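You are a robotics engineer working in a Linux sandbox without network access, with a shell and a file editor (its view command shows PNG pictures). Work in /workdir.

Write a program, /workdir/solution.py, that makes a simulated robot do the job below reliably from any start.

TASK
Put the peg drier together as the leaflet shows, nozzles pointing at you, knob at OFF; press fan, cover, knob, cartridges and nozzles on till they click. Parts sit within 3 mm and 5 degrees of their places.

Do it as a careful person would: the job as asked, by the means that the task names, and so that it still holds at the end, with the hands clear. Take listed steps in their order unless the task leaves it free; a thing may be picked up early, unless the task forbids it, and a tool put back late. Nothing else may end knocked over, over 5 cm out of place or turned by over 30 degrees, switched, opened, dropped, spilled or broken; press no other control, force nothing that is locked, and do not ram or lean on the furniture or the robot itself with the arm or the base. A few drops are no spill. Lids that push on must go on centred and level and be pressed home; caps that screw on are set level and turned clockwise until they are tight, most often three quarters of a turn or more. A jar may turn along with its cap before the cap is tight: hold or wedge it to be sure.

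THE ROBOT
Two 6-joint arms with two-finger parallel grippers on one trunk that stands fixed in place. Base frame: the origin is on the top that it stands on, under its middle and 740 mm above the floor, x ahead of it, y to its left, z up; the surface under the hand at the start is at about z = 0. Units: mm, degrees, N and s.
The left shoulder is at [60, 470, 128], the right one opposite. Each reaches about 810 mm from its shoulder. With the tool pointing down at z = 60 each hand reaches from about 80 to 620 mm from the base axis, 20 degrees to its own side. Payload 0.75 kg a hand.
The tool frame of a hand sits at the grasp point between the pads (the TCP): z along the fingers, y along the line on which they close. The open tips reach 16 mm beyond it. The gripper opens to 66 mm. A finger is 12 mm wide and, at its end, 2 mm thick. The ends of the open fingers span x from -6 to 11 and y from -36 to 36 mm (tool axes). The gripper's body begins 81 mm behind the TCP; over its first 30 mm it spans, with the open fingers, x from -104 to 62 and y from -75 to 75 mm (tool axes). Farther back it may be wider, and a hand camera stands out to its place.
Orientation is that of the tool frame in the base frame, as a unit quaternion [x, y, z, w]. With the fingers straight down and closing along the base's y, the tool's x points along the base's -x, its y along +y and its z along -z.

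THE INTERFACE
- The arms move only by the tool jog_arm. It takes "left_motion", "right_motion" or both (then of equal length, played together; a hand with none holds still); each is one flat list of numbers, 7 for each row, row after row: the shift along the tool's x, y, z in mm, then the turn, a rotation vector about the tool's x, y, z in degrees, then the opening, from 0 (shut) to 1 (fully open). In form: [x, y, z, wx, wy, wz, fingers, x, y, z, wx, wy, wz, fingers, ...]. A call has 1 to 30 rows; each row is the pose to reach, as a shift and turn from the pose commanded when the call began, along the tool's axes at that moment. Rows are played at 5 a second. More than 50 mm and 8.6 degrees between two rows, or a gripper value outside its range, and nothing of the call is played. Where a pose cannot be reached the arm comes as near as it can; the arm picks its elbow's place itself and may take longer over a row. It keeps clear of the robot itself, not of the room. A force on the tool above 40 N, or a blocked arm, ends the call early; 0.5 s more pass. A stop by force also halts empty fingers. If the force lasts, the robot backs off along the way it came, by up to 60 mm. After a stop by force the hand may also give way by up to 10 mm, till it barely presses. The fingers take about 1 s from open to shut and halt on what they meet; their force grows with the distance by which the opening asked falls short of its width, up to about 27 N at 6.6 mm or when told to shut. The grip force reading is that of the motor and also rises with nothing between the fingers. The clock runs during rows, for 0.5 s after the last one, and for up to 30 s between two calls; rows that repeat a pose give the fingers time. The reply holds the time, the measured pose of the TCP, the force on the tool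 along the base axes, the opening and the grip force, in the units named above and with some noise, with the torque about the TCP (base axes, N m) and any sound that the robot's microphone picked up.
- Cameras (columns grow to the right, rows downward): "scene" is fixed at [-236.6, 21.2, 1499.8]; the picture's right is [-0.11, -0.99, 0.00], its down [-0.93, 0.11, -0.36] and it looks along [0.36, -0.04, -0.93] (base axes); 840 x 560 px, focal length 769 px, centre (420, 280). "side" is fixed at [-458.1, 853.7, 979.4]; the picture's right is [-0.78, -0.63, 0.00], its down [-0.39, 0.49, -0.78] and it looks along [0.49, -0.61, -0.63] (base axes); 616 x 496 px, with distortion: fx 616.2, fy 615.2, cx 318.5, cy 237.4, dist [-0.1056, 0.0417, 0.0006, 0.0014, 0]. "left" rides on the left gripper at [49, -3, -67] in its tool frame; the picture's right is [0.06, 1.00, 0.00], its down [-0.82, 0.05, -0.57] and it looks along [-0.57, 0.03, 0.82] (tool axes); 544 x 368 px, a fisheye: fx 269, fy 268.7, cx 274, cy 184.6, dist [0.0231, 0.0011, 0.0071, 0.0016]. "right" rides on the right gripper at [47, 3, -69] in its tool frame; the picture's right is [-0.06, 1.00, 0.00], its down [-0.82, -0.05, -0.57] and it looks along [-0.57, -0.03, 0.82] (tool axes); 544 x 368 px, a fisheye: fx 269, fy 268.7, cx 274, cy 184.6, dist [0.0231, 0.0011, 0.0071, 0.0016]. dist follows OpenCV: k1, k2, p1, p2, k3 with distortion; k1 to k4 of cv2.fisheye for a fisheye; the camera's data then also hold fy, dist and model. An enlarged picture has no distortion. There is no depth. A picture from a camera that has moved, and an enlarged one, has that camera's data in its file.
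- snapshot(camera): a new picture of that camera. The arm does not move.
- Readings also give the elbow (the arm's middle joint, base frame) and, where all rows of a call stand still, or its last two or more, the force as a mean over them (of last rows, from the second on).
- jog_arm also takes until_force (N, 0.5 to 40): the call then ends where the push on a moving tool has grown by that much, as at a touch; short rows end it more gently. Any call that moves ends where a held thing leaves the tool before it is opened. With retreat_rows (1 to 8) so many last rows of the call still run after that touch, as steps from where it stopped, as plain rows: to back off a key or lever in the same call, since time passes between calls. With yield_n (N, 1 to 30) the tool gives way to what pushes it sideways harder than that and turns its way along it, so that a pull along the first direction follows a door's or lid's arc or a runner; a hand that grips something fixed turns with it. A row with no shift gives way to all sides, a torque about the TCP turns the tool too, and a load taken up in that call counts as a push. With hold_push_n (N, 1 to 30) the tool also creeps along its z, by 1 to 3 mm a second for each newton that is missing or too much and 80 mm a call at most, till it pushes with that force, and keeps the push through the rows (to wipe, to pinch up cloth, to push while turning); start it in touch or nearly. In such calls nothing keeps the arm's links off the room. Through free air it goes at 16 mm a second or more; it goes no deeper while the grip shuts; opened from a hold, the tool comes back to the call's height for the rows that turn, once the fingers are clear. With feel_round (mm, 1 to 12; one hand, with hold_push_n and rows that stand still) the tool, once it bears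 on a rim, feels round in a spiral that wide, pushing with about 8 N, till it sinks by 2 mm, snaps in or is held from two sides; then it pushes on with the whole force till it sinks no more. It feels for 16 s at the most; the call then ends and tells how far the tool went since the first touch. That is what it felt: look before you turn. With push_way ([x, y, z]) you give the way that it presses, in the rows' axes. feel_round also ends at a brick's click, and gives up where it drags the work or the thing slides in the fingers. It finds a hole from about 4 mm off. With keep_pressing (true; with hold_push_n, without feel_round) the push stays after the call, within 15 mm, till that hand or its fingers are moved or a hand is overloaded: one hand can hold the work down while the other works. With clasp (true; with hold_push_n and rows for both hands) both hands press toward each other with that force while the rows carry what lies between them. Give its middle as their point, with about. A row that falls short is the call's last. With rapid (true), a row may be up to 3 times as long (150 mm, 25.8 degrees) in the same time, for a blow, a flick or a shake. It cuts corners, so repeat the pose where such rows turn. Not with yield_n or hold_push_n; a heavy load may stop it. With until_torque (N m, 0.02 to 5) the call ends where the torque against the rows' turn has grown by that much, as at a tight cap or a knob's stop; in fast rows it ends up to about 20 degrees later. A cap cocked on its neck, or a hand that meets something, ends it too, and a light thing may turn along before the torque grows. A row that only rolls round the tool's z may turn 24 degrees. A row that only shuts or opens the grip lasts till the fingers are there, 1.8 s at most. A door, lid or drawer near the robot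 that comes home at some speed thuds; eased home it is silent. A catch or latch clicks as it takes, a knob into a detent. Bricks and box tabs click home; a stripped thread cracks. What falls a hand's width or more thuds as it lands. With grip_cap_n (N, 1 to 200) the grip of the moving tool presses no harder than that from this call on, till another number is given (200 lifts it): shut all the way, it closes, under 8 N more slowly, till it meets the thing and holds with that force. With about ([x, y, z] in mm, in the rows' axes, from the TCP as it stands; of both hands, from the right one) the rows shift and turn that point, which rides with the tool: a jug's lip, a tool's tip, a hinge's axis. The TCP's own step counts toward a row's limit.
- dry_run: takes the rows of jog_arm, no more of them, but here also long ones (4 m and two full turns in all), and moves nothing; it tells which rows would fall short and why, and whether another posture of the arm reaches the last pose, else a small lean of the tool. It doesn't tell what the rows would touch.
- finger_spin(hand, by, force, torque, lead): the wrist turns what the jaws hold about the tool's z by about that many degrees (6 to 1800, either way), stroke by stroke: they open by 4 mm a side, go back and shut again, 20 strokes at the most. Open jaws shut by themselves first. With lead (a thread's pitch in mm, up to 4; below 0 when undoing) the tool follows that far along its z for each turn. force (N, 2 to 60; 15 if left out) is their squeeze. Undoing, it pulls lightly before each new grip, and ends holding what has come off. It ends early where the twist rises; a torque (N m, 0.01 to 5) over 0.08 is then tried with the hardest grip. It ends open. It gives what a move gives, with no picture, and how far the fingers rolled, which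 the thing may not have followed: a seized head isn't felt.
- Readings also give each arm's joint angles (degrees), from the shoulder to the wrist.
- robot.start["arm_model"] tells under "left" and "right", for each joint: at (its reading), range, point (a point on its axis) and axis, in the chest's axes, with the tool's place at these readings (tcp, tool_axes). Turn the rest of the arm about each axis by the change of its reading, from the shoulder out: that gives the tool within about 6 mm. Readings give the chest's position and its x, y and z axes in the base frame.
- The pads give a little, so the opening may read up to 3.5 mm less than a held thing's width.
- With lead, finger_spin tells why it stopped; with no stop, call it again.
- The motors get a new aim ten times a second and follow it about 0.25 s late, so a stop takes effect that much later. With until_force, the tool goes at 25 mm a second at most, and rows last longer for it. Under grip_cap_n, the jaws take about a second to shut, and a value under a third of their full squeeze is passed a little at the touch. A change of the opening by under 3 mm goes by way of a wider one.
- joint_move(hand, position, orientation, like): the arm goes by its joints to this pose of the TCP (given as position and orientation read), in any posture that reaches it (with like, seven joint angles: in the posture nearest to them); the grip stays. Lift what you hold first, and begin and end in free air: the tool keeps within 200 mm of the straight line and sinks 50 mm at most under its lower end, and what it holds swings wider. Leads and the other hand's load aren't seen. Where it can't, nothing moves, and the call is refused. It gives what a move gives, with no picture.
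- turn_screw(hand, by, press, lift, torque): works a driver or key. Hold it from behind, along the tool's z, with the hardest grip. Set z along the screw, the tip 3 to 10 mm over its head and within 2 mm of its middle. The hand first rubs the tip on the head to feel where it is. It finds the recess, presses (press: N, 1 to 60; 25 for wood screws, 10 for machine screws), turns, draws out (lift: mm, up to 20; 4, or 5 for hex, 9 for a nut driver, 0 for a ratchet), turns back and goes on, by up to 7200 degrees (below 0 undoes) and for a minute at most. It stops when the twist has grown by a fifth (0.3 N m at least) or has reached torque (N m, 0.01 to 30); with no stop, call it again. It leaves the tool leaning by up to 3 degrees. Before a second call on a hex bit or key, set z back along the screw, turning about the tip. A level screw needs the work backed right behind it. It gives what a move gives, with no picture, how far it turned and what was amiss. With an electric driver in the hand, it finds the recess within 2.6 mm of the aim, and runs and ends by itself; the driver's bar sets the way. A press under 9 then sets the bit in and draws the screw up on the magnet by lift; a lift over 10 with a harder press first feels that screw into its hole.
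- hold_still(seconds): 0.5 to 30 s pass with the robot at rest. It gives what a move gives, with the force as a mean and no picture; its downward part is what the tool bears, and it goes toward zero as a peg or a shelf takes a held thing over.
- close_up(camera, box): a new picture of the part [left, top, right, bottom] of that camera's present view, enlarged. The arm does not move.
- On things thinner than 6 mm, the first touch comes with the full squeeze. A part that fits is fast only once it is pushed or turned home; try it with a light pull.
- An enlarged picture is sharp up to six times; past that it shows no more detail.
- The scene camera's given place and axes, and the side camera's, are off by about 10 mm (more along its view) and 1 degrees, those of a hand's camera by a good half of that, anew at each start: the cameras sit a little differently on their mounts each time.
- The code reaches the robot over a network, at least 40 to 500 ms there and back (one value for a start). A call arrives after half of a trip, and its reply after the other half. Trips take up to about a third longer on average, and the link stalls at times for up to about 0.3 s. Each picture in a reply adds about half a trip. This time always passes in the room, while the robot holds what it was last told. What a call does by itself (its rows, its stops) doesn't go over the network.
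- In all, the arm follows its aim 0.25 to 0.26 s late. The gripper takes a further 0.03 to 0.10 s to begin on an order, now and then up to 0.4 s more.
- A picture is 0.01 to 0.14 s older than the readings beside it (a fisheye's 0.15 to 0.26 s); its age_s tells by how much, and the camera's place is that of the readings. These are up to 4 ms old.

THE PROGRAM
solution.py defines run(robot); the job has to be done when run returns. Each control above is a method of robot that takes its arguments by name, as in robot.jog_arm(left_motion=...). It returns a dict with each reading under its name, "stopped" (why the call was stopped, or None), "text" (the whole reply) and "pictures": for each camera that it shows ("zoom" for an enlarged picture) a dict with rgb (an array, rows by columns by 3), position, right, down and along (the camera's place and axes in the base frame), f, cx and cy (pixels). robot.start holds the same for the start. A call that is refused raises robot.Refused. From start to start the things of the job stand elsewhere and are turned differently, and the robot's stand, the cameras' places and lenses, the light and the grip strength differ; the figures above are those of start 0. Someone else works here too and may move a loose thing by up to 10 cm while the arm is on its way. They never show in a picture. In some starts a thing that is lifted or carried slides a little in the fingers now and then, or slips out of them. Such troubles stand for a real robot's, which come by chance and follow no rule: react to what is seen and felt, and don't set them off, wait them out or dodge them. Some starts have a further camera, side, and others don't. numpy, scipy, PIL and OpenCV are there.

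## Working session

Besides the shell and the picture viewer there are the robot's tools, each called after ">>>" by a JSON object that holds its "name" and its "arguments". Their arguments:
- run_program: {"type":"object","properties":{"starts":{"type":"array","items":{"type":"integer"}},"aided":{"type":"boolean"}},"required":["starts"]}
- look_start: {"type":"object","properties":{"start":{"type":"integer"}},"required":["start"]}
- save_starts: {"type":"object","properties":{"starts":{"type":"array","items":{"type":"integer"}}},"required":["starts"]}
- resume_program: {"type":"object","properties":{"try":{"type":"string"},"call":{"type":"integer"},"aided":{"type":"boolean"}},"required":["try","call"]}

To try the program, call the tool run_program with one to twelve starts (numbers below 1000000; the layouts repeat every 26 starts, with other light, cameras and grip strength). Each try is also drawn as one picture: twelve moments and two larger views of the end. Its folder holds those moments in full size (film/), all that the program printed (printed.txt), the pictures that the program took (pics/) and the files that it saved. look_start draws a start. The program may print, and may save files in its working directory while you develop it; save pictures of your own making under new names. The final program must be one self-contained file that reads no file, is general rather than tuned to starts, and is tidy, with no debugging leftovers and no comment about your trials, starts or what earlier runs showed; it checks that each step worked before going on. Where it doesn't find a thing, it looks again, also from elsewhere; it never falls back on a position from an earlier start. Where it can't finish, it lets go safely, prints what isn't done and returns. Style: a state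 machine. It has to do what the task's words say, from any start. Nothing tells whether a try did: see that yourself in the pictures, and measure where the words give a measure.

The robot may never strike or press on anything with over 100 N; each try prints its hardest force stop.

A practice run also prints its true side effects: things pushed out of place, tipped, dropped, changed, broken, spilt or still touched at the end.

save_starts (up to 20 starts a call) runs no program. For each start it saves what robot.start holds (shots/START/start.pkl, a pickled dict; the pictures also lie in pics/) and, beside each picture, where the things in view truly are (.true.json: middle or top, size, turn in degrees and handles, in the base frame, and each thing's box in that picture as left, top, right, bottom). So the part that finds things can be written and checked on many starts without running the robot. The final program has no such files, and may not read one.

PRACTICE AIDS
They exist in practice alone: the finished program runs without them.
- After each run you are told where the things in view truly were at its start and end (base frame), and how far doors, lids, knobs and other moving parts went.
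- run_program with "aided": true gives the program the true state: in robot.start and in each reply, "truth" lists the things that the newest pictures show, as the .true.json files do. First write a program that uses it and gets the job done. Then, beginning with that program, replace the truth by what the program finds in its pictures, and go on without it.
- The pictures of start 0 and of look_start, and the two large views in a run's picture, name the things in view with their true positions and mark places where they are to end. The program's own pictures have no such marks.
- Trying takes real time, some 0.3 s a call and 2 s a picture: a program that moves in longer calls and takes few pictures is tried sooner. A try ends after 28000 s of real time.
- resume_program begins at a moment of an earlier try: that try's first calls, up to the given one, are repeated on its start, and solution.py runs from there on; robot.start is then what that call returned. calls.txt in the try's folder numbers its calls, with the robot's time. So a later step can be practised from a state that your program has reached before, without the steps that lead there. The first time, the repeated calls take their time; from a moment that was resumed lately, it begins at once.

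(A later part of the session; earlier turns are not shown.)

```bash
cd /workdir && cat dev/harness.py; cat build.py
```

```text
# ===== development harness (not part of the final program)
import sys as _sys, pickle as _pk, time as _time, os as _os, traceback as _tb
_sys.path.insert(0,'/workdir/dev')
np.set_printoptions(linewidth=200,suppress=True,precision=1)
class Logged:
    def __init__(s,robot): s._r=robot; s.start=robot.start; s.Refused=robot.Refused; s.n=0; s.last=robot.start; s.truth=robot.start.get('truth'); s.f=open('texts.txt','w'); s.t=0; s.pic=None
    def __getattr__(s,name):
        def call(**k):
            r=getattr(s._r,name)(**k); s.n+=1
            if 'left_position' in r: s.last=r; s.t=r['time_s']
            if r.get('truth'): s.truth=r['truth']
            e=extra(r); s.pending=(s.n,name,k,{a:b for a,b in r.items() if a not in('pictures','text')},e); s.dump()
            s.f.write(f"#{s.n} {name} {({a:(b if not a.endswith('_motion') else (len(b)//7,b[-7:])) for a,b in k.items()})}\n"+e+'\n'); s.f.flush()
            if name=='jog_arm' and ('heard' in e or r['stopped'] or 'reach' in e): note('   !',' | '.join(x for x in e.split(' | ')[1:] if not x.startswith('stops so'))[:200])
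            return r
        return call
    def dump(s):
        n,name,k,r,e=s.pending; job=globals().get('JOB'); arms=getattr(job,'arms',[])
        row=dict(n=n,name=name,args=k,reply=r,extra=e,state=getattr(job,'state',None),goal=getattr(job,'goal',None),base=job.world.base.pose if hasattr(job,'world') else None,
                 arms={a.side:dict(aim=a.aim,cal=(a.offsets,a.mount,a.foot),held=a.held and a.held.model.name,grasp=a.grasp) for a in arms})
        with open('calls.pkl','ab') as f: _pk.dump(row,f)
def extra(r): return ' | '.join(l for l in r['text'].split('\n') if l and not l.startswith(('left_','right_','chest','left joints','right joints','truth')))
_log=None
def note(*a):
    global _log
    _log=_log or open('log.txt','w'); print(*a,file=_log,flush=True)
NAMES={'peg drier base':BASE,'air filter':FILTER,'drip tray':TRAY,'riser tube':TUBE,'fan wheel':FAN,'filter cover':COVER,'timer knob':KNOB,'scent cartridge':CARTRIDGE,'air nozzle':NOZZLE}
def save_view(view,items,name):
    import dbg
    _os.makedirs('fits',exist_ok=True)
    cv2.imwrite(f'fits/{name}.jpg',dbg.draw(view,items,text=name),[1,80])
    _pk.dump(dict(jpg=cv2.imencode('.jpg',(view.rgb*140).clip(0,255).astype('u1'),[1,97])[1],f=view.f,centre=view.centre,pose=view.pose,
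                  screens=[(s.corners.astype('f4'),s.planes.astype('f4')) for s in view.screens if len(view.rgb)>600 or s.hides(view.eye,view.eye+600*unit(s.corners[:3]*.9+.1*s.corners.mean(0)-view.eye),0).any()],items=[(m.name,p) for m,p in items]),open(f'fits/{name}.pkl','wb'))
def _install(r):
    g=globals(); fit0=fit; play0=Arm.play; inner=[0]
    def fit1(views,model,pose,spread,reach,pivot=None,tries=5):
        out=fit0(views,model,pose,spread,reach,pivot,tries); caller=_sys._getframe(1)
        while caller.f_code.co_name=='<genexpr>' or caller.f_code.co_name=='best_of': caller=caller.f_back
        who=caller.f_code.co_name
        if who=='fit_held' and tries==1: return out
        if who in ('sight','measure_held','measure_base','line_up','check','calibrate','examine','inspect','fit_held','measure_seat','measure'):
            inner[0]+=1; name=f'{r.n:04d}_{who}_{model.name}'; pv=shift(*carry(pose,[model.middle])[0]) if pivot is None else pivot
            if who!='examine' or out[1]>.6: note(f'    fit {name} a={out[1]:.2f}',motion_of(inv(pv)@out[0]@inv(pose)@pv))
            v=views[-1]
            if out[1]>=getattr(v,'best',{}).get(name,0): v.best={**getattr(v,'best',{}),name:out[1]}; save_view(v,[(model,out[0])],name)
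        return out
    g['fit']=fit1
    find0=World.find_parts
    def find1(w,view):
        find0(w,view); save_view(view,[(t.model,t.pose) for t in w.loose+[w.base]],f'{r.n:04d}_survey')
        note('    missing',[m.name for m in HOLDS for _ in range(w.missing(m))],'base',place_of(w.base.pose),yaw_of(w.base.pose).round(1))
    World.find_parts=find1
    def traced(name):
        f0=getattr(Arm,name)
        def f(arm,goal,point,*a,**k):
            try: return f0(arm,goal,point,*a,**k)
            finally: note(f'      {name}{a or ""} #{r.n} miss',arm.miss(goal,point),'rot',motion_of(inv(goal)@arm.tool)[3:],*(['h',JOB.height().round(1),'off',JOB.offset()] if arm.held and JOB.state in ('enter','press') else []),'F',np.array(r.last[arm.side+'_ft_force']).round(0))
        setattr(Arm,name,f)
    traced('ease'); traced('press')
    peek0=Job.peek
    def peek1(job,arm,seat):
        q,sh=peek0(job,arm,seat); note('    peek',place_of(arm.tool_at(q))-place_of(job.tool_for(seat.entry+30)),f'shown {sh:.2f} q3 {q[2]:.0f}'); return q,sh
    Job.peek=peek1
    touch0=Job.touch_down; lower0=Arm.lower; hs=[]
    def lower1(arm,d):
        lower0(arm,d); hs.append(JOB.height())
    def touch1(job,arm,h):
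        hs[:]=[job.height()]; o=job.offset(); n=r.n
        try: touch0(job,arm,h)
        finally: note(f'      touch({h}) #{n}-{r.n}',np.array(hs),'off',o,job.offset(),'F',np.array(r.last[arm.side+'_ft_force']).round(0))
    Arm.lower=lower1; Job.touch_down=touch1
    def state(name):
        f0=getattr(Job,name)
        def f(job):
            global JOB
            JOB=job; job.state=name; c=_time.process_time(); note(f'{name.upper()} #{r.n} t={r.t:.0f}')
            try: return f0(job)
            except (Setback,r.Refused) as e: note('  SETBACK',e,f'#{r.n}'); raise
            finally:
                m=job.move
                if name=='plan' and m.arm: h=m.hold; note('  ==',m.arm.side,m.thing.model.name,m.thing.middle.round(0),f'tilt {tilt_of(m.thing.pose):.0f} lean {h.leans[m.choice[0],0]} head {HEADINGS[m.choice[1]]} cost {m.cost:.1f}','seat' if m.seat else 'drag' if m.dragged else 'table',place_of(m.goal),f'cpu {_time.process_time()-c:.1f}')
                if name=='pick': note('    opening',m.arm.opening)
                if name in ('check','set_down','calibrate','survey') and r.truth:
                    P=job.world.base.pose if name in ('calibrate','survey') else job.goal; model=BASE if name in ('calibrate','survey') else m.thing.model
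                    tb=[t for t in r.truth if NAMES.get(t['name']) is BASE]
                    for t in r.truth:
                        d=np.array(t['centre'])-carry(P,[model.middle])[0]
                        if NAMES.get(t['name']) is model and norm(d[:2])<40: note('    truth-goal',d,'yaw',wrap(t['yaw']-yaw_of(P)).round(1),'tilt',t['tilt'])
        setattr(Job,name,f)
    for s in State:
        if s is not State.DONE: state(s.name.lower())
def run(robot):
    import builtins; said=[]
    def quiet(*a,**k):
        if 'file' in k: return builtins.print(*a,**k)
        said.append(' '.join(map(str,a)))
    globals()['print']=quiet
    r=Logged(robot); _install(r); job=Job(r)
    try: job.run()
    except Exception: builtins.print(_tb.format_exc()[-900:]); note(_tb.format_exc())
    builtins.print(said[-1][:200] if said else '',f'calls {r.n} t={r.t:.0f} cpu={_time.process_time():.0f} setbacks {job.setbacks}')
import sys,glob
src=''.join(open(f).read() for f in sorted(glob.glob('/workdir/src/*.py')))
open('/workdir/dev/lib.py','w').write(src)
if len(sys.argv)>1:
    if sys.argv[1]=='final': open('/workdir/solution.py','w').write(src)
    else: open('/workdir/solution.py','w').write(src+'\n\n'+open('/workdir/dev/harness.py').read()+'\n\n'+''.join(open(f'/workdir/dev/{a}.py').read() for a in sys.argv[1:] if a!='dev'))
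```

>>> {"name": "run_program", "arguments": {"starts": [323,79,13,39,334,335,336,337,344,345,352,354]}}

```text
start 323: the program ran to its end; ended at 1714 s after 1137 calls; force stops 0; side effects: none; picture: runs/031_start323/film.png
truly, at the start (base frame, mm): peg drier base middle [423.0, -64.0, 38.0], turned -90.0 degrees; air filter middle [215.0, 170.0, 13.0], turned -81.0 degrees; drip tray middle [77.0, 168.0, 8.0], turned -160.0 degrees; drip tray middle [411.0, 272.0, 8.0], turned 134.0 degrees; riser tube middle [604.0, -323.0, 82.0], turned 43.0 degrees; riser tube middle [238.0, -546.0, 18.0], turned 48.0 degrees; riser tube middle [566.0, -404.0, 82.0], turned -105.0 degrees; riser tube middle [589.0, -499.0, 82.0], turned 4.0 degrees; fan wheel middle [291.0, 410.0, 16.0], turned 83.0 degrees; filter cover middle [173.0, 14.0, 13.0], turned 146.0 degrees; timer knob middle [107.0, -265.0, 10.0], turned 41.0 degrees; scent cartridge middle [216.0, -348.0, 20.0], turned -57.0 degrees; scent cartridge middle [483.0, -523.0, 20.0], turned 126.0 degrees; air nozzle middle [370.0, -277.0, 51.0], turned -78.0 degrees; air nozzle middle [370.0, -332.0, 51.0], turned -105.0 degrees; air nozzle middle [370.0, -396.0, 51.0], turned -82.0 degrees
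truly, at the end (base frame, mm): peg drier base middle [423.0, -64.0, 38.0], turned -90.0 degrees; air filter middle [467.0, -64.0, 68.0], turned -176.0 degrees; drip tray middle [422.0, -184.0, 70.0], turned 90.0 degrees; drip tray middle [423.0, 57.0, 70.0], turned -90.0 degrees; riser tube middle [472.0, -184.0, 124.0], turned 61.0 degrees; riser tube middle [372.0, -184.0, 124.0], turned -99.0 degrees; riser tube middle [473.0, 56.0, 124.0], turned -14.0 degrees; riser tube middle [373.0, 57.0, 124.0], turned 111.0 degrees; fan wheel middle [468.0, -64.0, 58.0], turned 142.0 degrees; filter cover middle [468.0, -64.0, 75.0], turned 98.0 degrees; timer knob middle [371.0, -63.0, 73.0], turned -90.0 degrees; scent cartridge middle [418.0, -6.0, 82.0], turned 90.0 degrees; scent cartridge middle [418.0, -122.0, 83.0], turned 90.0 degrees; air nozzle middle [362.0, -183.0, 230.0], turned -91.0 degrees; air nozzle middle [363.0, 57.0, 230.0], turned -90.0 degrees; air nozzle middle [462.0, -184.0, 230.0], turned -90.0 degrees
The drier is put together. calls 1137 t=1713 cpu=181 setbacks 1

start 79: the program ran to its end; ended at 1571 s after 1070 calls; force stops 0; side effects: none; picture: runs/031_start79/film.png
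truly, at the start (base frame, mm): peg drier base middle [407.0, -17.0, 38.0], turned 83.0 degrees; air filter middle [110.0, 286.0, 13.0], turned 66.0 degrees; drip tray middle [472.0, 241.0, 8.0], turned -93.0 degrees; drip tray middle [349.0, 393.0, 8.0], turned 170.0 degrees; riser tube middle [168.0, -78.0, 82.0], turned -43.0 degrees; riser tube middle [216.0, -405.0, 82.0], turned -166.0 degrees; riser tube middle [673.0, -385.0, 82.0], turned -123.0 degrees; riser tube middle [533.0, -368.0, 82.0], turned -22.0 degrees; fan wheel middle [459.0, 343.0, 16.0], turned -83.0 degrees; filter cover middle [228.0, 459.0, 13.0], turned -51.0 degrees; timer knob middle [221.0, -317.0, 10.0], turned -100.0 degrees; scent cartridge middle [290.0, -549.0, 20.0], turned 164.0 degrees; scent cartridge middle [179.0, -207.0, 20.0], turned 39.0 degrees; air nozzle middle [295.0, -236.0, 51.0], turned 68.0 degrees; air nozzle middle [313.0, -302.0, 51.0], turned -101.0 degrees; air nozzle middle [301.0, -401.0, 51.0], turned -170.0 degrees
truly, at the end (base frame, mm): peg drier base middle [303.0, -2.0, 38.0], turned -91.0 degrees; air filter middle [348.0, -3.0, 68.0], turned -60.0 degrees; drip tray middle [306.0, 117.0, 70.0], turned 89.0 degrees; drip tray middle [300.0, -123.0, 70.0], turned -91.0 degrees; riser tube middle [350.0, -123.0, 124.0], turned -87.0 degrees; riser tube middle [250.0, -121.0, 124.0], turned 133.0 degrees; riser tube middle [255.0, 119.0, 124.0], turned -76.0 degrees; riser tube middle [355.0, 117.0, 124.0], turned 81.0 degrees; fan wheel middle [348.0, -3.0, 58.0], turned -162.0 degrees; filter cover middle [348.0, -3.0, 75.0], turned 129.0 degrees; timer knob middle [251.0, -1.0, 73.0], turned -94.0 degrees; scent cartridge middle [296.0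, -60.0, 82.0], turned -92.0 degrees; scent cartridge middle [299.0, 56.0, 82.0], turned 89.0 degrees; air nozzle middle [241.0, -121.0, 230.0], turned -89.0 degrees; air nozzle middle [245.0, 120.0, 230.0], turned -92.0 degrees; air nozzle middle [340.0, -122.0, 230.0], turned -91.0 degrees
The drier is put together. calls 1070 t=1571 cpu=132 setbacks 1

start 13: the program ran to its end; ended at 1786 s after 1131 calls; force stops 0; side effects: none; picture: runs/031_start13/film.png
truly, at the start (base frame, mm): peg drier base middle [345.0, 34.0, 38.0], turned -88.0 degrees; air filter middle [225.0, 516.0, 13.0], turned -72.0 degrees; drip tray middle [363.0, 270.0, 8.0], turned -88.0 degrees; drip tray middle [462.0, 411.0, 8.0], turned -88.0 degrees; riser tube middle [231.0, -322.0, 82.0], turned 43.0 degrees; riser tube middle [422.0, -248.0, 90.0], turned -90.0 degrees; riser tube middle [328.0, -527.0, 82.0], turned 128.0 degrees; riser tube middle [508.0, -365.0, 82.0], turned 34.0 degrees; fan wheel middle [169.0, 18.0, 16.0], turned -171.0 degrees; filter cover middle [155.0, 173.0, 13.0], turned -8.0 degrees; timer knob middle [37.0, -127.0, 10.0], turned 142.0 degrees; scent cartridge middle [253.0, -226.0, 20.0], turned 52.0 degrees; scent cartridge middle [88.0, -324.0, 20.0], turned 88.0 degrees; air nozzle middle [327.0, -191.0, 51.0], turned -78.0 degrees; air nozzle middle [318.0, -253.0, 51.0], turned 76.0 degrees; air nozzle middle [328.0, -310.0, 51.0], turned -82.0 degrees
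truly, at the end (base frame, mm): peg drier base middle [345.0, 34.0, 38.0], turned -88.0 degrees; air filter middle [390.0, 36.0, 68.0], turned 81.0 degrees; drip tray middle [341.0, 154.0, 70.0], turned 92.0 degrees; drip tray middle [350.0, -86.0, 70.0], turned 92.0 degrees; riser tube middle [390.0, 156.0, 124.0], turned 81.0 degrees; riser tube middle [300.0, -88.0, 124.0], turned -60.0 degrees; riser tube middle [290.0, 152.0, 124.0], turned -93.0 degrees; riser tube middle [400.0, -84.0, 124.0], turned 110.0 degrees; fan wheel middle [390.0, 36.0, 58.0], turned -20.0 degrees; filter cover middle [390.0, 36.0, 75.0], turned -142.0 degrees; timer knob middle [293.0, 32.0, 73.0], turned -90.0 degrees; scent cartridge middle [342.0, -24.0, 82.0], turned 93.0 degrees; scent cartridge middle [338.0, 92.0, 82.0], turned -88.0 degrees; air nozzle middle [290.0, -88.0, 230.0], turned -87.0 degrees; air nozzle middle [380.0, 155.0, 230.0], turned -87.0 degrees; air nozzle middle [282.0, 151.0, 231.0], turned -89.0 degrees
The drier is put together. calls 1131 t=1786 cpu=89 setbacks 0

start 39: the program ran to its end; ended at 1761 s after 951 calls; force stops 0; side effects: none; picture: runs/031_start39/film.png
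truly, at the start (base frame, mm): peg drier base middle [345.0, 34.0, 38.0], turned -88.0 degrees; air filter middle [225.0, 516.0, 13.0], turned -72.0 degrees; drip tray middle [363.0, 270.0, 8.0], turned -88.0 degrees; drip tray middle [462.0, 411.0, 8.0], turned -88.0 degrees; riser tube middle [231.0, -322.0, 82.0], turned 43.0 degrees; riser tube middle [422.0, -248.0, 90.0], turned -90.0 degrees; riser tube middle [328.0, -527.0, 82.0], turned 128.0 degrees; riser tube middle [508.0, -365.0, 82.0], turned 34.0 degrees; fan wheel middle [169.0, 18.0, 16.0], turned -171.0 degrees; filter cover middle [155.0, 173.0, 13.0], turned -8.0 degrees; timer knob middle [37.0, -127.0, 10.0], turned 142.0 degrees; scent cartridge middle [253.0, -226.0, 20.0], turned 52.0 degrees; scent cartridge middle [88.0, -324.0, 20.0], turned 88.0 degrees; air nozzle middle [327.0, -191.0, 51.0], turned -78.0 degrees; air nozzle middle [318.0, -253.0, 51.0], turned 76.0 degrees; air nozzle middle [328.0, -310.0, 51.0], turned -82.0 degrees
truly, at the end (base frame, mm): peg drier base middle [345.0, 34.0, 38.0], turned -88.0 degrees; air filter middle [391.0, 35.0, 68.0], turned -116.0 degrees; drip tray middle [341.0, 154.0, 70.0], turned 92.0 degrees; drip tray middle [350.0, -85.0, 70.0], turned 92.0 degrees; riser tube middle [390.0, 156.0, 124.0], turned 92.0 degrees; riser tube middle [400.0, -84.0, 124.0], turned -41.0 degrees; riser tube middle [291.0, 152.0, 124.0], turned -89.0 degrees; riser tube middle [300.0, -88.0, 124.0], turned 81.0 degrees; fan wheel middle [390.0, 36.0, 58.0], turned -19.0 degrees; filter cover middle [390.0, 36.0, 75.0], turned -140.0 degrees; timer knob middle [293.0, 32.0, 73.0], turned -88.0 degrees; scent cartridge middle [342.0, -24.0, 82.0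], turned 92.0 degrees; scent cartridge middle [338.0, 92.0, 82.0], turned -88.0 degrees; air nozzle middle [290.0, -88.0, 230.0], turned -88.0 degrees; air nozzle middle [381.0, 155.0, 230.0], turned -88.0 degrees; air nozzle middle [280.0, 152.0, 230.0], turned -87.0 degrees
The drier is put together. calls 951 t=1760 cpu=105 setbacks 1

start 334: the program ran to its end; ended at 1433 s after 950 calls; force stops 0; side effects: none; picture: runs/031_start334/film.png
truly, at the start (base frame, mm): peg drier base middle [284.0, -40.0, 38.0], turned -90.0 degrees; air filter middle [168.0, 291.0, 13.0], turned 96.0 degrees; drip tray middle [556.0, 362.0, 8.0], turned -109.0 degrees; drip tray middle [196.0, 189.0, 8.0], turned -88.0 degrees; riser tube middle [593.0, -518.0, 82.0], turned -130.0 degrees; riser tube middle [546.0, -280.0, 82.0], turned -16.0 degrees; riser tube middle [186.0, -353.0, 82.0], turned 26.0 degrees; riser tube middle [324.0, -484.0, 18.0], turned -144.0 degrees; fan wheel middle [470.0, 19.0, 16.0], turned 103.0 degrees; filter cover middle [391.0, 226.0, 13.0], turned -9.0 degrees; timer knob middle [133.0, -182.0, 10.0], turned 88.0 degrees; scent cartridge middle [464.0, -566.0, 20.0], turned 25.0 degrees; scent cartridge middle [642.0, -290.0, 20.0], turned 174.0 degrees; air nozzle middle [381.0, -249.0, 51.0], turned 82.0 degrees; air nozzle middle [220.0, -250.0, 43.0], turned -117.0 degrees; air nozzle middle [300.0, -366.0, 43.0], turned 92.0 degrees
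truly, at the end (base frame, mm): peg drier base middle [284.0, -40.0, 38.0], turned -90.0 degrees; air filter middle [329.0, -40.0, 68.0], turned -114.0 degrees; drip tray middle [284.0, -160.0, 70.0], turned 90.0 degrees; drip tray middle [284.0, 80.0, 70.0], turned 90.0 degrees; riser tube middle [334.0, 81.0, 124.0], turned -23.0 degrees; riser tube middle [234.0, 80.0, 124.0], turned 15.0 degrees; riser tube middle [334.0, -160.0, 124.0], turned -79.0 degrees; riser tube middle [234.0, -160.0, 124.0], turned -148.0 degrees; fan wheel middle [329.0, -40.0, 58.0], turned 148.0 degrees; filter cover middle [329.0, -40.0, 75.0], turned -114.0 degrees; timer knob middle [232.0, -40.0, 73.0], turned -91.0 degrees; scent cartridge middle [279.0, 18.0, 82.0], turned 90.0 degrees; scent cartridge middle [279.0, -98.0, 82.0], turned 90.0 degrees; air nozzle middle [324.0, -159.0, 230.0], turned -89.0 degrees; air nozzle middle [223.0, -160.0, 230.0], turned -91.0 degrees; air nozzle middle [325.0, 80.0, 230.0], turned -89.0 degrees
The drier is put together. calls 950 t=1432 cpu=103 setbacks 1

start 335: the program ran to its end; ended at 2067 s after 782 calls; force stops 0; side effects: none; picture: runs/031_start335/film.png
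truly, at the start (base frame, mm): peg drier base middle [359.0, -48.0, 38.0], turned -90.0 degrees; air filter middle [221.0, 377.0, 13.0], turned -175.0 degrees; drip tray middle [421.0, 176.0, 8.0], turned -91.0 degrees; drip tray middle [410.0, 425.0, 8.0], turned 3.0 degrees; riser tube middle [598.0, -426.0, 82.0], turned -178.0 degrees; riser tube middle [527.0, -365.0, 82.0], turned -61.0 degrees; riser tube middle [339.0, -567.0, 82.0], turned 148.0 degrees; riser tube middle [506.0, -558.0, 18.0], turned 40.0 degrees; fan wheel middle [266.0, 154.0, 16.0], turned -98.0 degrees; filter cover middle [159.0, 32.0, 13.0], turned -114.0 degrees; timer knob middle [106.0, -127.0, 10.0], turned 18.0 degrees; scent cartridge middle [181.0, -90.0, 20.0], turned -67.0 degrees; scent cartridge middle [172.0, -363.0, 20.0], turned -5.0 degrees; air nozzle middle [208.0, -242.0, 15.0], turned -40.0 degrees; air nozzle middle [332.0, -339.0, 51.0], turned -105.0 degrees; air nozzle middle [332.0, -403.0, 51.0], turned -82.0 degrees
truly, at the end (base frame, mm): peg drier base middle [359.0, -48.0, 38.0], turned -90.0 degrees; air filter middle [403.0, -47.0, 68.0], turned -31.0 degrees; drip tray middle [421.0, 176.0, 8.0], turned -91.0 degrees; drip tray middle [410.0, 425.0, 8.0], turned 3.0 degrees; riser tube middle [598.0, -426.0, 82.0], turned -178.0 degrees; riser tube middle [527.0, -365.0, 82.0], turned -61.0 degrees; riser tube middle [339.0, -567.0, 82.0], turned 148.0 degrees; riser tube middle [506.0, -558.0, 18.0], turned 40.0 degrees; fan wheel middle [404.0, -48.0, 58.0], turned -53.0 degrees; filter cover middle [159.0, 32.0, 13.0], turned -114.0 degrees; timer knob middle [106.0, -127.0, 10.0], turned 18.0 degrees; scent cartridge middle [181.0, -90.0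, 20.0], turned -67.0 degrees; scent cartridge middle [172.0, -363.0, 20.0], turned -5.0 degrees; air nozzle middle [208.0, -242.0, 15.0], turned -40.0 degrees; air nozzle middle [332.0, -339.0, 51.0], turned -105.0 degrees; air nozzle middle [332.0, -403.0, 51.0], turned -82.0 degrees
Not done: filter, cover, cartridge, cartridge, knob, tray, tray, tube, tube, tube, tube, nozzle, nozzle, nozzle, nozzle calls 782 t=2067 cpu=798 setbacks 44

start 336: the program ran to its end; ended at 1653 s after 1258 calls; force stops 0; side effects: none; picture: runs/031_start336/film.png
truly, at the start (base frame, mm): peg drier base middle [325.0, 79.0, 38.0], turned -1.0 degrees; air filter middle [268.0, 447.0, 13.0], turned -40.0 degrees; drip tray middle [429.0, 284.0, 8.0], turned -113.0 degrees; drip tray middle [411.0, 461.0, 8.0], turned -25.0 degrees; riser tube middle [363.0, -69.0, 82.0], turned -87.0 degrees; riser tube middle [178.0, -214.0, 82.0], turned 68.0 degrees; riser tube middle [235.0, -318.0, 82.0], turned -144.0 degrees; riser tube middle [667.0, -425.0, 82.0], turned 116.0 degrees; fan wheel middle [121.0, 228.0, 16.0], turned 141.0 degrees; filter cover middle [33.0, 331.0, 13.0], turned -77.0 degrees; timer knob middle [162.0, -118.0, 10.0], turned -160.0 degrees; scent cartridge middle [107.0, -299.0, 20.0], turned 36.0 degrees; scent cartridge middle [258.0, -127.0, 20.0], turned -119.0 degrees; air nozzle middle [195.0, -235.0, 15.0], turned 125.0 degrees; air nozzle middle [376.0, -234.0, 51.0], turned -106.0 degrees; air nozzle middle [220.0, -412.0, 43.0], turned -112.0 degrees
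truly, at the end (base frame, mm): peg drier base middle [314.0, 77.0, 38.0], turned -89.0 degrees; air filter middle [358.0, 77.0, 68.0], turned -128.0 degrees; drip tray middle [312.0, 197.0, 70.0], turned 91.0 degrees; drip tray middle [315.0, -43.0, 70.0], turned -89.0 degrees; riser tube middle [365.0, -43.0, 124.0], turned -26.0 degrees; riser tube middle [362.0, 197.0, 124.0], turned -170.0 degrees; riser tube middle [265.0, -44.0, 124.0], turned -174.0 degrees; riser tube middle [262.0, 196.0, 124.0], turned -49.0 degrees; fan wheel middle [359.0, 77.0, 58.0], turned 53.0 degrees; filter cover middle [359.0, 77.0, 75.0], turned -167.0 degrees; timer knob middle [262.0, 76.0, 73.0], turned -89.0 degrees; scent cartridge middle [309.0, 19.0, 82.0], turned 91.0 degrees; scent cartridge middle [308.0, 135.0, 83.0], turned 91.0 degrees; air nozzle middle [351.0, 197.0, 230.0], turned -88.0 degrees; air nozzle middle [355.0, -43.0, 230.0], turned -90.0 degrees; air nozzle middle [251.0, 196.0, 230.0], turned -90.0 degrees
The drier is put together. calls 1258 t=1653 cpu=107 setbacks 2

start 337: the program ran to its end; ended at 1648 s after 1112 calls; force stops 0; side effects: none; picture: runs/031_start337/film.png
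truly, at the start (base frame, mm): peg drier base middle [419.0, -41.0, 38.0], turned -91.0 degrees; air filter middle [563.0, 341.0, 13.0], turned 41.0 degrees; drip tray middle [175.0, 23.0, 8.0], turned -40.0 degrees; drip tray middle [241.0, 456.0, 8.0], turned -121.0 degrees; riser tube middle [648.0, -343.0, 82.0], turned -90.0 degrees; riser tube middle [542.0, -383.0, 82.0], turned 136.0 degrees; riser tube middle [298.0, -213.0, 18.0], turned -103.0 degrees; riser tube middle [306.0, -578.0, 82.0], turned -108.0 degrees; fan wheel middle [436.0, 181.0, 16.0], turned 27.0 degrees; filter cover middle [164.0, 295.0, 13.0], turned 45.0 degrees; timer knob middle [216.0, -248.0, 10.0], turned 88.0 degrees; scent cartridge middle [286.0, -351.0, 20.0], turned -82.0 degrees; scent cartridge middle [122.0, -264.0, 20.0], turned -30.0 degrees; air nozzle middle [370.0, -277.0, 51.0], turned -78.0 degrees; air nozzle middle [370.0, -332.0, 51.0], turned -105.0 degrees; air nozzle middle [370.0, -396.0, 51.0], turned -82.0 degrees
truly, at the end (base frame, mm): peg drier base middle [419.0, -41.0, 38.0], turned -91.0 degrees; air filter middle [464.0, -43.0, 68.0], turned -34.0 degrees; drip tray middle [421.0, 79.0, 70.0], turned 89.0 degrees; drip tray middle [418.0, -161.0, 70.0], turned 89.0 degrees; riser tube middle [467.0, -162.0, 124.0], turned -75.0 degrees; riser tube middle [471.0, 78.0, 124.0], turned -104.0 degrees; riser tube middle [368.0, -161.0, 124.0], turned -25.0 degrees; riser tube middle [370.0, 79.0, 124.0], turned 43.0 degrees; fan wheel middle [464.0, -42.0, 58.0], turned 98.0 degrees; filter cover middle [464.0, -42.0, 75.0], turned -75.0 degrees; timer knob middle [367.0, -41.0, 73.0], turned -92.0 degrees; scent cartridge middle [413.0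, -99.0, 82.0], turned -91.0 degrees; scent cartridge middle [415.0, 17.0, 82.0], turned 89.0 degrees; air nozzle middle [361.0, 79.0, 230.0], turned -90.0 degrees; air nozzle middle [458.0, -162.0, 230.0], turned -91.0 degrees; air nozzle middle [461.0, 78.0, 230.0], turned -91.0 degrees
The drier is put together. calls 1112 t=1648 cpu=141 setbacks 2

start 344: the program ran to its end; ended at 1353 s after 1052 calls; force stops 0; side effects: none; picture: runs/031_start344/film.png
truly, at the start (base frame, mm): peg drier base middle [354.0, 24.0, 38.0], turned -86.0 degrees; air filter middle [436.0, 465.0, 13.0], turned -77.0 degrees; drip tray middle [259.0, 267.0, 8.0], turned -72.0 degrees; drip tray middle [462.0, 306.0, 8.0], turned -62.0 degrees; riser tube middle [131.0, 80.0, 82.0], turned 116.0 degrees; riser tube middle [493.0, -269.0, 82.0], turned 98.0 degrees; riser tube middle [616.0, -422.0, 82.0], turned -173.0 degrees; riser tube middle [498.0, -418.0, 82.0], turned -83.0 degrees; fan wheel middle [44.0, 314.0, 16.0], turned -33.0 degrees; filter cover middle [93.0, 172.0, 13.0], turned 161.0 degrees; timer knob middle [161.0, -243.0, 10.0], turned 49.0 degrees; scent cartridge middle [79.0, -297.0, 20.0], turned 34.0 degrees; scent cartridge middle [256.0, -181.0, 20.0], turned -167.0 degrees; air nozzle middle [336.0, -190.0, 51.0], turned -5.0 degrees; air nozzle middle [309.0, -270.0, 51.0], turned -104.0 degrees; air nozzle middle [182.0, -335.0, 43.0], turned -71.0 degrees
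truly, at the end (base frame, mm): peg drier base middle [354.0, 25.0, 38.0], turned -86.0 degrees; air filter middle [399.0, 27.0, 68.0], turned 15.0 degrees; drip tray middle [346.0, 145.0, 70.0], turned 94.0 degrees; drip tray middle [362.0, -95.0, 70.0], turned 94.0 degrees; riser tube middle [396.0, 147.0, 124.0], turned 179.0 degrees; riser tube middle [412.0, -92.0, 124.0], turned 85.0 degrees; riser tube middle [296.0, 141.0, 124.0], turned -80.0 degrees; riser tube middle [312.0, -99.0, 124.0], turned -21.0 degrees; fan wheel middle [399.0, 27.0, 58.0], turned 149.0 degrees; filter cover middle [399.0, 27.0, 75.0], turned -151.0 degrees; timer knob middle [302.0, 21.0, 73.0], turned -86.0 degrees; scent cartridge middle [345.0, 82.0, 82.0], turned -87.0 degrees; scent cartridge middle [353.0, -34.0, 82.0], turned 93.0 degrees; air nozzle middle [302.0, -99.0, 230.0], turned -87.0 degrees; air nozzle middle [402.0, -93.0, 230.0], turned -88.0 degrees; air nozzle middle [386.0, 147.0, 230.0], turned -87.0 degrees
The drier is put together. calls 1052 t=1353 cpu=90 setbacks 0

start 345: the program ran to its end; ended at 1361 s after 993 calls; force stops 0; side effects: none; picture: runs/031_start345/film.png
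truly, at the start (base frame, mm): peg drier base middle [312.0, 4.0, 38.0], turned -92.0 degrees; air filter middle [102.0, 103.0, 13.0], turned 106.0 degrees; drip tray middle [318.0, 228.0, 8.0], turned -87.0 degrees; drip tray middle [320.0, 328.0, 8.0], turned -92.0 degrees; riser tube middle [131.0, -184.0, 82.0], turned 34.0 degrees; riser tube middle [580.0, -290.0, 82.0], turned -72.0 degrees; riser tube middle [415.0, -405.0, 90.0], turned 19.0 degrees; riser tube middle [190.0, -280.0, 82.0], turned -75.0 degrees; fan wheel middle [321.0, 519.0, 16.0], turned 45.0 degrees; filter cover middle [153.0, 258.0, 13.0], turned 103.0 degrees; timer knob middle [252.0, -282.0, 10.0], turned -70.0 degrees; scent cartridge middle [187.0, -399.0, 20.0], turned -80.0 degrees; scent cartridge middle [487.0, -337.0, 20.0], turned -78.0 degrees; air nozzle middle [220.0, -208.0, 43.0], turned 82.0 degrees; air nozzle middle [320.0, -282.0, 51.0], turned -105.0 degrees; air nozzle middle [354.0, -376.0, 51.0], turned -2.0 degrees
truly, at the end (base frame, mm): peg drier base middle [312.0, 4.0, 38.0], turned -92.0 degrees; air filter middle [356.0, 3.0, 68.0], turned -92.0 degrees; drip tray middle [316.0, 124.0, 70.0], turned 87.0 degrees; drip tray middle [308.0, -116.0, 70.0], turned -92.0 degrees; riser tube middle [366.0, 122.0, 124.0], turned 34.0 degrees; riser tube middle [266.0, 125.0, 124.0], turned -73.0 degrees; riser tube middle [357.0, -118.0, 124.0], turned 51.0 degrees; riser tube middle [257.0, -114.0, 124.0], turned 161.0 degrees; fan wheel middle [357.0, 2.0, 58.0], turned -166.0 degrees; filter cover middle [357.0, 2.0, 75.0], turned -33.0 degrees; timer knob middle [260.0, 6.0, 73.0], turned -93.0 degrees; scent cartridge middle [305.0, -54.0, 82.0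], turned 88.0 degrees; scent cartridge middle [309.0, 62.0, 82.0], turned 87.0 degrees; air nozzle middle [247.0, -114.0, 230.0], turned -91.0 degrees; air nozzle middle [347.0, -118.0, 230.0], turned -93.0 degrees; air nozzle middle [256.0, 126.0, 230.0], turned -93.0 degrees
The drier is put together. calls 993 t=1361 cpu=91 setbacks 0

start 352: the program ran to its end; ended at 1414 s after 862 calls; force stops 0; side effects: none; picture: runs/031_start352/film.png
truly, at the start (base frame, mm): peg drier base middle [196.0, -26.0, 38.0], turned -99.0 degrees; air filter middle [229.0, 244.0, 13.0], turned -6.0 degrees; drip tray middle [394.0, 122.0, 8.0], turned -27.0 degrees; drip tray middle [574.0, 320.0, 8.0], turned 84.0 degrees; riser tube middle [570.0, -359.0, 82.0], turned 0.0 degrees; riser tube middle [49.0, -336.0, 82.0], turned 108.0 degrees; riser tube middle [567.0, -452.0, 82.0], turned -172.0 degrees; riser tube middle [442.0, -170.0, 82.0], turned -14.0 degrees; fan wheel middle [108.0, 350.0, 16.0], turned -178.0 degrees; filter cover middle [361.0, 388.0, 13.0], turned -129.0 degrees; timer knob middle [148.0, -234.0, 10.0], turned -178.0 degrees; scent cartridge middle [454.0, -79.0, 20.0], turned -114.0 degrees; scent cartridge middle [240.0, -499.0, 20.0], turned -178.0 degrees; air nozzle middle [259.0, -274.0, 43.0], turned 22.0 degrees; air nozzle middle [370.0, -332.0, 51.0], turned -105.0 degrees; air nozzle middle [370.0, -396.0, 51.0], turned -82.0 degrees
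truly, at the end (base frame, mm): peg drier base middle [196.0, -26.0, 38.0], turned -99.0 degrees; air filter middle [241.0, -32.0, 68.0], turned 138.0 degrees; drip tray middle [214.0, 93.0, 70.0], turned -99.0 degrees; drip tray middle [178.0, -145.0, 70.0], turned -99.0 degrees; riser tube middle [164.0, 100.0, 124.0], turned 37.0 degrees; riser tube middle [227.0, -152.0, 124.0], turned -50.0 degrees; riser tube middle [263.0, 85.0, 124.0], turned -150.0 degrees; riser tube middle [129.0, -137.0, 124.0], turned 23.0 degrees; fan wheel middle [240.0, -33.0, 58.0], turned -51.0 degrees; filter cover middle [240.0, -33.0, 75.0], turned -63.0 degrees; timer knob middle [145.0, -18.0, 73.0], turned -100.0 degrees; scent cartridge middle [182.0, -83.0, 82.0], turned 81.0 degrees; scent cartridge middle [200.0, 32.0, 83.0], turned 81.0 degrees; air nozzle middle [119.0, -135.0, 231.0], turned -98.0 degrees; air nozzle middle [254.0, 86.0, 230.0], turned -99.0 degrees; air nozzle middle [217.0, -151.0, 230.0], turned -99.0 degrees
The drier is put together. calls 862 t=1414 cpu=66 setbacks 0

start 354: the program ran to its end; ended at 1332 s after 974 calls; force stops 0; side effects: none; picture: runs/031_start354/film.png
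truly, at the start (base frame, mm): peg drier base middle [395.0, -8.0, 38.0], turned -88.0 degrees; air filter middle [159.0, 313.0, 13.0], turned 142.0 degrees; drip tray middle [506.0, 231.0, 8.0], turned 90.0 degrees; drip tray middle [353.0, 404.0, 8.0], turned -156.0 degrees; riser tube middle [235.0, -548.0, 82.0], turned 37.0 degrees; riser tube middle [219.0, -158.0, 82.0], turned -179.0 degrees; riser tube middle [651.0, -351.0, 82.0], turned -151.0 degrees; riser tube middle [231.0, -286.0, 82.0], turned -21.0 degrees; fan wheel middle [226.0, -64.0, 16.0], turned -18.0 degrees; filter cover middle [286.0, 222.0, 13.0], turned -49.0 degrees; timer knob middle [302.0, -261.0, 10.0], turned -41.0 degrees; scent cartridge middle [401.0, -572.0, 20.0], turned -117.0 degrees; scent cartridge middle [303.0, -510.0, 20.0], turned 61.0 degrees; air nozzle middle [370.0, -277.0, 51.0], turned -78.0 degrees; air nozzle middle [370.0, -332.0, 51.0], turned -105.0 degrees; air nozzle middle [370.0, -396.0, 51.0], turned -82.0 degrees
truly, at the end (base frame, mm): peg drier base middle [395.0, -8.0, 38.0], turned -88.0 degrees; air filter middle [440.0, -6.0, 68.0], turned -67.0 degrees; drip tray middle [390.0, 112.0, 70.0], turned 92.0 degrees; drip tray middle [401.0, -127.0, 70.0], turned 92.0 degrees; riser tube middle [350.0, -130.0, 124.0], turned -124.0 degrees; riser tube middle [450.0, -126.0, 124.0], turned 123.0 degrees; riser tube middle [340.0, 110.0, 124.0], turned -134.0 degrees; riser tube middle [440.0, 114.0, 124.0], turned 37.0 degrees; fan wheel middle [440.0, -6.0, 58.0], turned 45.0 degrees; filter cover middle [440.0, -6.0, 75.0], turned 74.0 degrees; timer knob middle [343.0, -10.0, 73.0], turned -87.0 degrees; scent cartridge middle [392.0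, -66.0, 82.0], turned -87.0 degrees; scent cartridge middle [387.0, 50.0, 82.0], turned 92.0 degrees; air nozzle middle [340.0, -130.0, 230.0], turned -88.0 degrees; air nozzle middle [330.0, 109.0, 230.0], turned -87.0 degrees; air nozzle middle [440.0, -126.0, 230.0], turned -88.0 degrees
The drier is put together. calls 974 t=1332 cpu=78 setbacks 0
```

```bash
cd /workdir
grep -n "SETBACK" runs/031_start335/log.txt | head -60; grep -n "^CHECK" runs/031_start335/log.txt | head; for s in 323 79 39 334 336 337; do echo == $s; grep SETBACK -B0 runs/031_start$s/log.txt; done
```

```text
133:  SETBACK the filter does not sit in its place #193
153:  SETBACK stopped in row 8 (right hand): the held thing left the tool; the commanded pose is now the measured one #228
174:  SETBACK no filter can be brought to its place #303
196:  SETBACK no filter can be brought to its place #383
218:  SETBACK no filter can be brought to its place #461
240:  SETBACK no filter can be brought to its place #540
262:  SETBACK no filter can be brought to its place #619
284:  SETBACK no filter can be brought to its place #698
306:  SETBACK no filter can be brought to its place #778
81:CHECK #114 t=263
129:CHECK #186 t=369
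== 323
  SETBACK no clear way for the right arm #800
== 79
  SETBACK the tray is not where it was #475
== 39
  SETBACK the filter is not where it was #119
== 334
  SETBACK the filter does not sit in its place #169
== 336
  SETBACK the fingers are not on the collars #139
--
  SETBACK the tube does not go home #872
== 337
  SETBACK the fingers did not shut on the tray #449
--
  SETBACK the tray is not where it was #469
```

```bash
cd /workdir && sed -n 88,200p runs/031_start335/log.txt | cut -c1-220; ls runs/031_start335/fits | sed -n '/^01[6-9]\|^02[0-4]/p' | grep jpg
```

```text
    fit 0122_sight_filter a=1.00 [ 1.84 -0.66 -0.05  0.    0.   -0.  ]
    fit 0122_sight_filter a=1.00 [ 0.2   0.2  -0.05  0.    0.   -0.  ]
PICK #122 t=278
      ease #124 miss [ 1.11 -0.1   0.49] rot [ 0.01  0.1  -0.02] F [2. 0. 5.]
      ease #125 miss [-0.15  0.18  0.01] rot [-0.15  0.15  0.03] F [ 2. -1.  4.]
      ease #126 miss [ 0.97 -0.23 -0.14] rot [-0.02 -0.19  0.23] F [ 2. -2.  5.]
      ease #127 miss [-0.97  0.46 -0.09] rot [ 0.02 -0.23  0.26] F [ 2. -1.  5.]
    opening 49.5
LINE_UP #129 t=290
    peek [-0.  0. -0.] shown 0.65 q3 52
    fit 0132_fit_held_filter a=0.94 [-0.19 -0.44  0.15 -0.39  0.02 -0.5 ]
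    fit 0134_measure_base_base a=0.88 [ 0.05 -0.05  0.18  0.04  0.05 -0.09]
ENTER #135 t=303
      ease #136 miss [ 0.11 -0.3  -0.21] rot [-0.13 -0.15 -0.17] h 21.8 off [ 0.11 -0.3 ] F [ 3. -2.  4.]
      ease #137 miss [-1.08 -0.12 -2.87] rot [-0.38 -0.26 -0.03] h 14.1 off [-1.08 -0.12] F [ 4. -6.  4.]
      ease #138 miss [-1.06 -0.13  0.43] rot [-0.39 -0.24  0.04] h 13.4 off [-1.06 -0.13] F [-3.  4.  3.]
      ease #139 miss [ 0.15 -0.35 -1.13] rot [0.   0.04 0.06] h 9.9 off [ 0.15 -0.35] F [ 5. -6.  4.]
      ease #140 miss [-0.54  0.39 -1.43] rot [-0.1  -0.15 -0.14] h 8.1 off [-0.54  0.39] F [ 4. -4.  3.]
      ease #141 miss [-1.85  1.09 -2.52] rot [-0.29 -0.5   0.17] h 6.0 off [-1.85  1.09] F [ 4. -5.  2.]
      touch(6) #141-143 [5.98 5.91 5.99] off [-1.85  1.09] [-1.35  0.31] F [ 2. -3.  3.]
      ease #144 miss [-0.52 -0.26 -2.14] rot [-0.07 -0.21 -0.01] h 19.9 off [-0.22 -0.26] F [ 7. -9. -3.]
    fit 0146_fit_held_filter a=0.93 [-0.06 -0.04  0.15 -0.19  0.03 -0.21]
      ease #147 miss [ 0.58 -0.86  2.47] rot [ 0.05  0.17 -0.28] h 19.5 off [ 0.88 -0.86] F [ 14. -20.   2.]
      ease #148 miss [ 0.84 -0.43  1.18] rot [0.09 0.38 0.32] h 14.2 off [ 1.14 -0.43] F [ 13. -18.   1.]
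      ease #149 miss [-0.39  1.4  -0.55] rot [ 0.04 -0.01 -0.03] h 10.4 off [-0.09  1.4 ] F [ 13. -19.   0.]
      ease #150 miss [-0.28  0.77  0.87] rot [-0.06 -0.02 -0.29] h 10.4 off [0.02 0.77] F [-9. 12. -0.]
      ease #151 miss [ 0.43  0.02 -0.39] rot [-0.15  0.05 -0.32] h 8.1 off [0.73 0.02] F [-7. 10.  1.]
      touch(6) #151-156 [8.11 8.19 6.71 5.7  6.   5.5 ] off [0.73 0.02] [ 2.56 -2.22] F [-1. -0.  5.]
      ease #157 miss [-0.02  1.4  -1.74] rot [-0.17 -0.58 -0.08] h 20.3 off [0.28 1.4 ] F [ 1. -1. -8.]
    fit 0159_fit_held_filter a=0.93 [-0.02  0.04 -0.06 -0.21 -0.11 -0.28]
      ease #160 miss [1.02 0.09 1.57] rot [0.09 0.21 0.21] h 18.6 off [1.32 0.09] F [ 14. -21.   1.]
      ease #161 miss [ 1.41 -0.19  2.79] rot [0.08 0.39 0.24] h 15.8 off [ 1.71 -0.19] F [ 12. -19.   1.]
      ease #162 miss [-0.2  -0.15 -1.16] rot [0.27 0.38 0.21] h 9.8 off [ 0.1  -0.15] F [ 14. -20.   1.]
      touch(6) #162-166 [9.84 9.52 6.69 6.2  6.5 ] off [ 0.1  -0.15] [-0.68  0.35] F [ 10. -12.  -0.]
      ease #167 miss [-2.07  0.49 -0.83] rot [-0.14 -0.17 -0.13] h 21.2 off [-1.47  0.19] F [-11.  16.  -3.]
    fit 0169_fit_held_filter a=0.93 [-0.02 -0.01 -0.02 -0.16 -0.06 -0.26]
      ease #170 miss [-0.54 -0.35  1.76] rot [-0.14 -0.22 -0.36] h 18.8 off [ 0.06 -0.65] F [ 1. -2.  4.]
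      ease #171 miss [ 0.17 -0.01 -0.99] rot [ 0.09 -0.17  0.2 ] h 12.0 off [ 0.77 -0.31] F [ 4. -5.  4.]
      touch(6) #171-183 [12.01 11.5  11.23  8.7   7.8   6.2   4.92  4.41  4.41  3.51  2.23  1.42  0.91] off [ 0.77 -0.31] [ 0.06 -1.71] F [ 3. -4. 10.]
PRESS #183 t=365
      press(5,) #186 miss [ 0.07 -0.4   3.57] rot [-0.03  0.41  0.33] h -1.5 off [ 0.33 -2.47] F [-6.  9.  3.]
CHECK #186 t=369
      press(3,) #187 miss [-0.11  0.01 -0.01] rot [ 0.01 -0.02 -0.07] F [ 4. -6.  6.]
    fit 0193_check_filter a=0.60 [-1.77  2.38 -0.42  3.95  7.85 -1.93]
    fit 0193_check_filter a=0.41 [-1.85  2.15 -3.78  5.58  7.05 -1.79]
  SETBACK the filter does not sit in its place #193
RECOVER #193 t=380
SURVEY #195 t=384
    missing ['tube'] base [358.5  -47.85  62.  ] -89.8
SEARCH #206 t=393
    missing [] base [358.5  -47.85  62.  ] -89.8
PLAN #217 t=437
  == right filter [402. -49.  68.] tilt 9 lean 12 head 150.0 cost 3.0 seat [ 0. 45. -7.] cpu 0.3
APPROACH #217 t=437
    fit 0220_sight_filter a=0.83 [ 1.03  1.78  1.49 -0.02  0.02 -0.  ]
    fit 0220_sight_filter a=0.83 [-2.73  1.09  1.47 -0.03  0.02 -0.  ]
PICK #220 t=455
      ease #222 miss [ 0.6  -0.61  0.52] rot [0.1  0.01 0.28] F [2. 2. 4.]
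      ease #223 miss [ 0.13 -0.22 -0.48] rot [-0.06 -0.01  0.17] F [3. 3. 5.]
      ease #224 miss [-0.06 -0.05 -0.43] rot [0.1  0.01 0.24] F [3. 2. 6.]
      ease #225 miss [-0.14  0.12 -0.55] rot [0.11 0.01 0.06] F [3. 3. 5.]
    opening 48.9
LINE_UP #227 t=467
    peek [-12.59  15.54   0.  ] shown 0.67 q3 61
   ! stopped in row 8 (right hand): the held thing left the tool; the commanded pose is now the measured one
  SETBACK stopped in row 8 (right hand): the held thing left the tool; the commanded pose is now the measured one #228
RECOVER #228 t=470
SURVEY #231 t=475
    missing ['filter', 'tube'] base [358.5  -47.85  62.  ] -89.8
SEARCH #241 t=482
    missing ['filter'] base [358.5  -47.85  62.  ] -89.8
    missing ['filter'] base [358.5  -47.85  62.  ] -89.8
    missing ['filter'] base [358.5  -47.85  62.  ] -89.8
    missing ['filter'] base [358.5  -47.85  62.  ] -89.8
    missing ['filter'] base [358.5  -47.85  62.  ] -89.8
    missing ['filter'] base [358.5  -47.85  62.  ] -89.8
    missing ['filter'] base [358.5  -47.85  62.  ] -89.8
    missing ['filter'] base [358.5  -47.85  62.  ] -89.8
    missing ['filter'] base [358.5  -47.85  62.  ] -89.8
    missing ['filter'] base [358.5  -47.85  62.  ] -89.8
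    missing ['filter'] base [358.5  -47.85  62.  ] -89.8
    missing ['filter'] base [358.5  -47.85  62.  ] -89.8
    missing ['filter'] base [358.5  -47.85  62.  ] -89.8
    missing ['filter'] base [358.5  -47.85  62.  ] -89.8
    missing ['filter'] base [358.5  -47.85  62.  ] -89.8
PLAN #303 t=682
  SETBACK no filter can be brought to its place #303
  == right filter [404. -47.  69.] tilt 9 lean 12 head 150.0 cost 3.0 seat [ 0. 45. -7.] cpu 2.1
RECOVER #303 t=682
SURVEY #305 t=687
    missing ['filter', 'tube'] base [358.5  -47.85  62.  ] -89.8
SEARCH #317 t=696
    missing ['filter'] base [358.5  -47.85  62.  ] -89.8
    missing ['filter'] base [358.5  -47.85  62.  ] -89.8
    missing ['filter'] base [358.5  -47.85  62.  ] -89.8
    missing ['filter'] base [358.5  -47.85  62.  ] -89.8
    missing ['filter'] base [358.5  -47.85  62.  ] -89.8
    missing ['filter'] base [358.5  -47.85  62.  ] -89.8
    missing ['filter'] base [358.5  -47.85  62.  ] -89.8
    missing ['filter'] base [358.5  -47.85  62.  ] -89.8
    missing ['filter'] base [358.5  -47.85  62.  ] -89.8
    missing ['filter'] base [358.5  -47.85  62.  ] -89.8
    missing ['filter'] base [358.5  -47.85  62.  ] -89.8
    missing ['filter'] base [358.5  -47.85  62.  ] -89.8
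    missing ['filter'] base [358.5  -47.85  62.  ] -89.8
    missing ['filter'] base [358.5  -47.85  62.  ] -89.8
    missing ['filter'] base [358.5  -47.85  62.  ] -89.8
PLAN #383 t=907
  SETBACK no filter can be brought to its place #383
  == right filter [404. -47.  69.] tilt 9 lean 12 head 150.0 cost 3.0 seat [ 0. 45. -7.] cpu 2.2
RECOVER #383 t=907
SURVEY #385 t=916
    missing ['filter', 'tube'] base [358.5  -47.85  62.  ] -89.8
0169_fit_held_filter.jpg
0193_check_filter.jpg
0206_survey.jpg
0217_survey.jpg
0220_sight_filter.jpg
0241_survey.jpg
```

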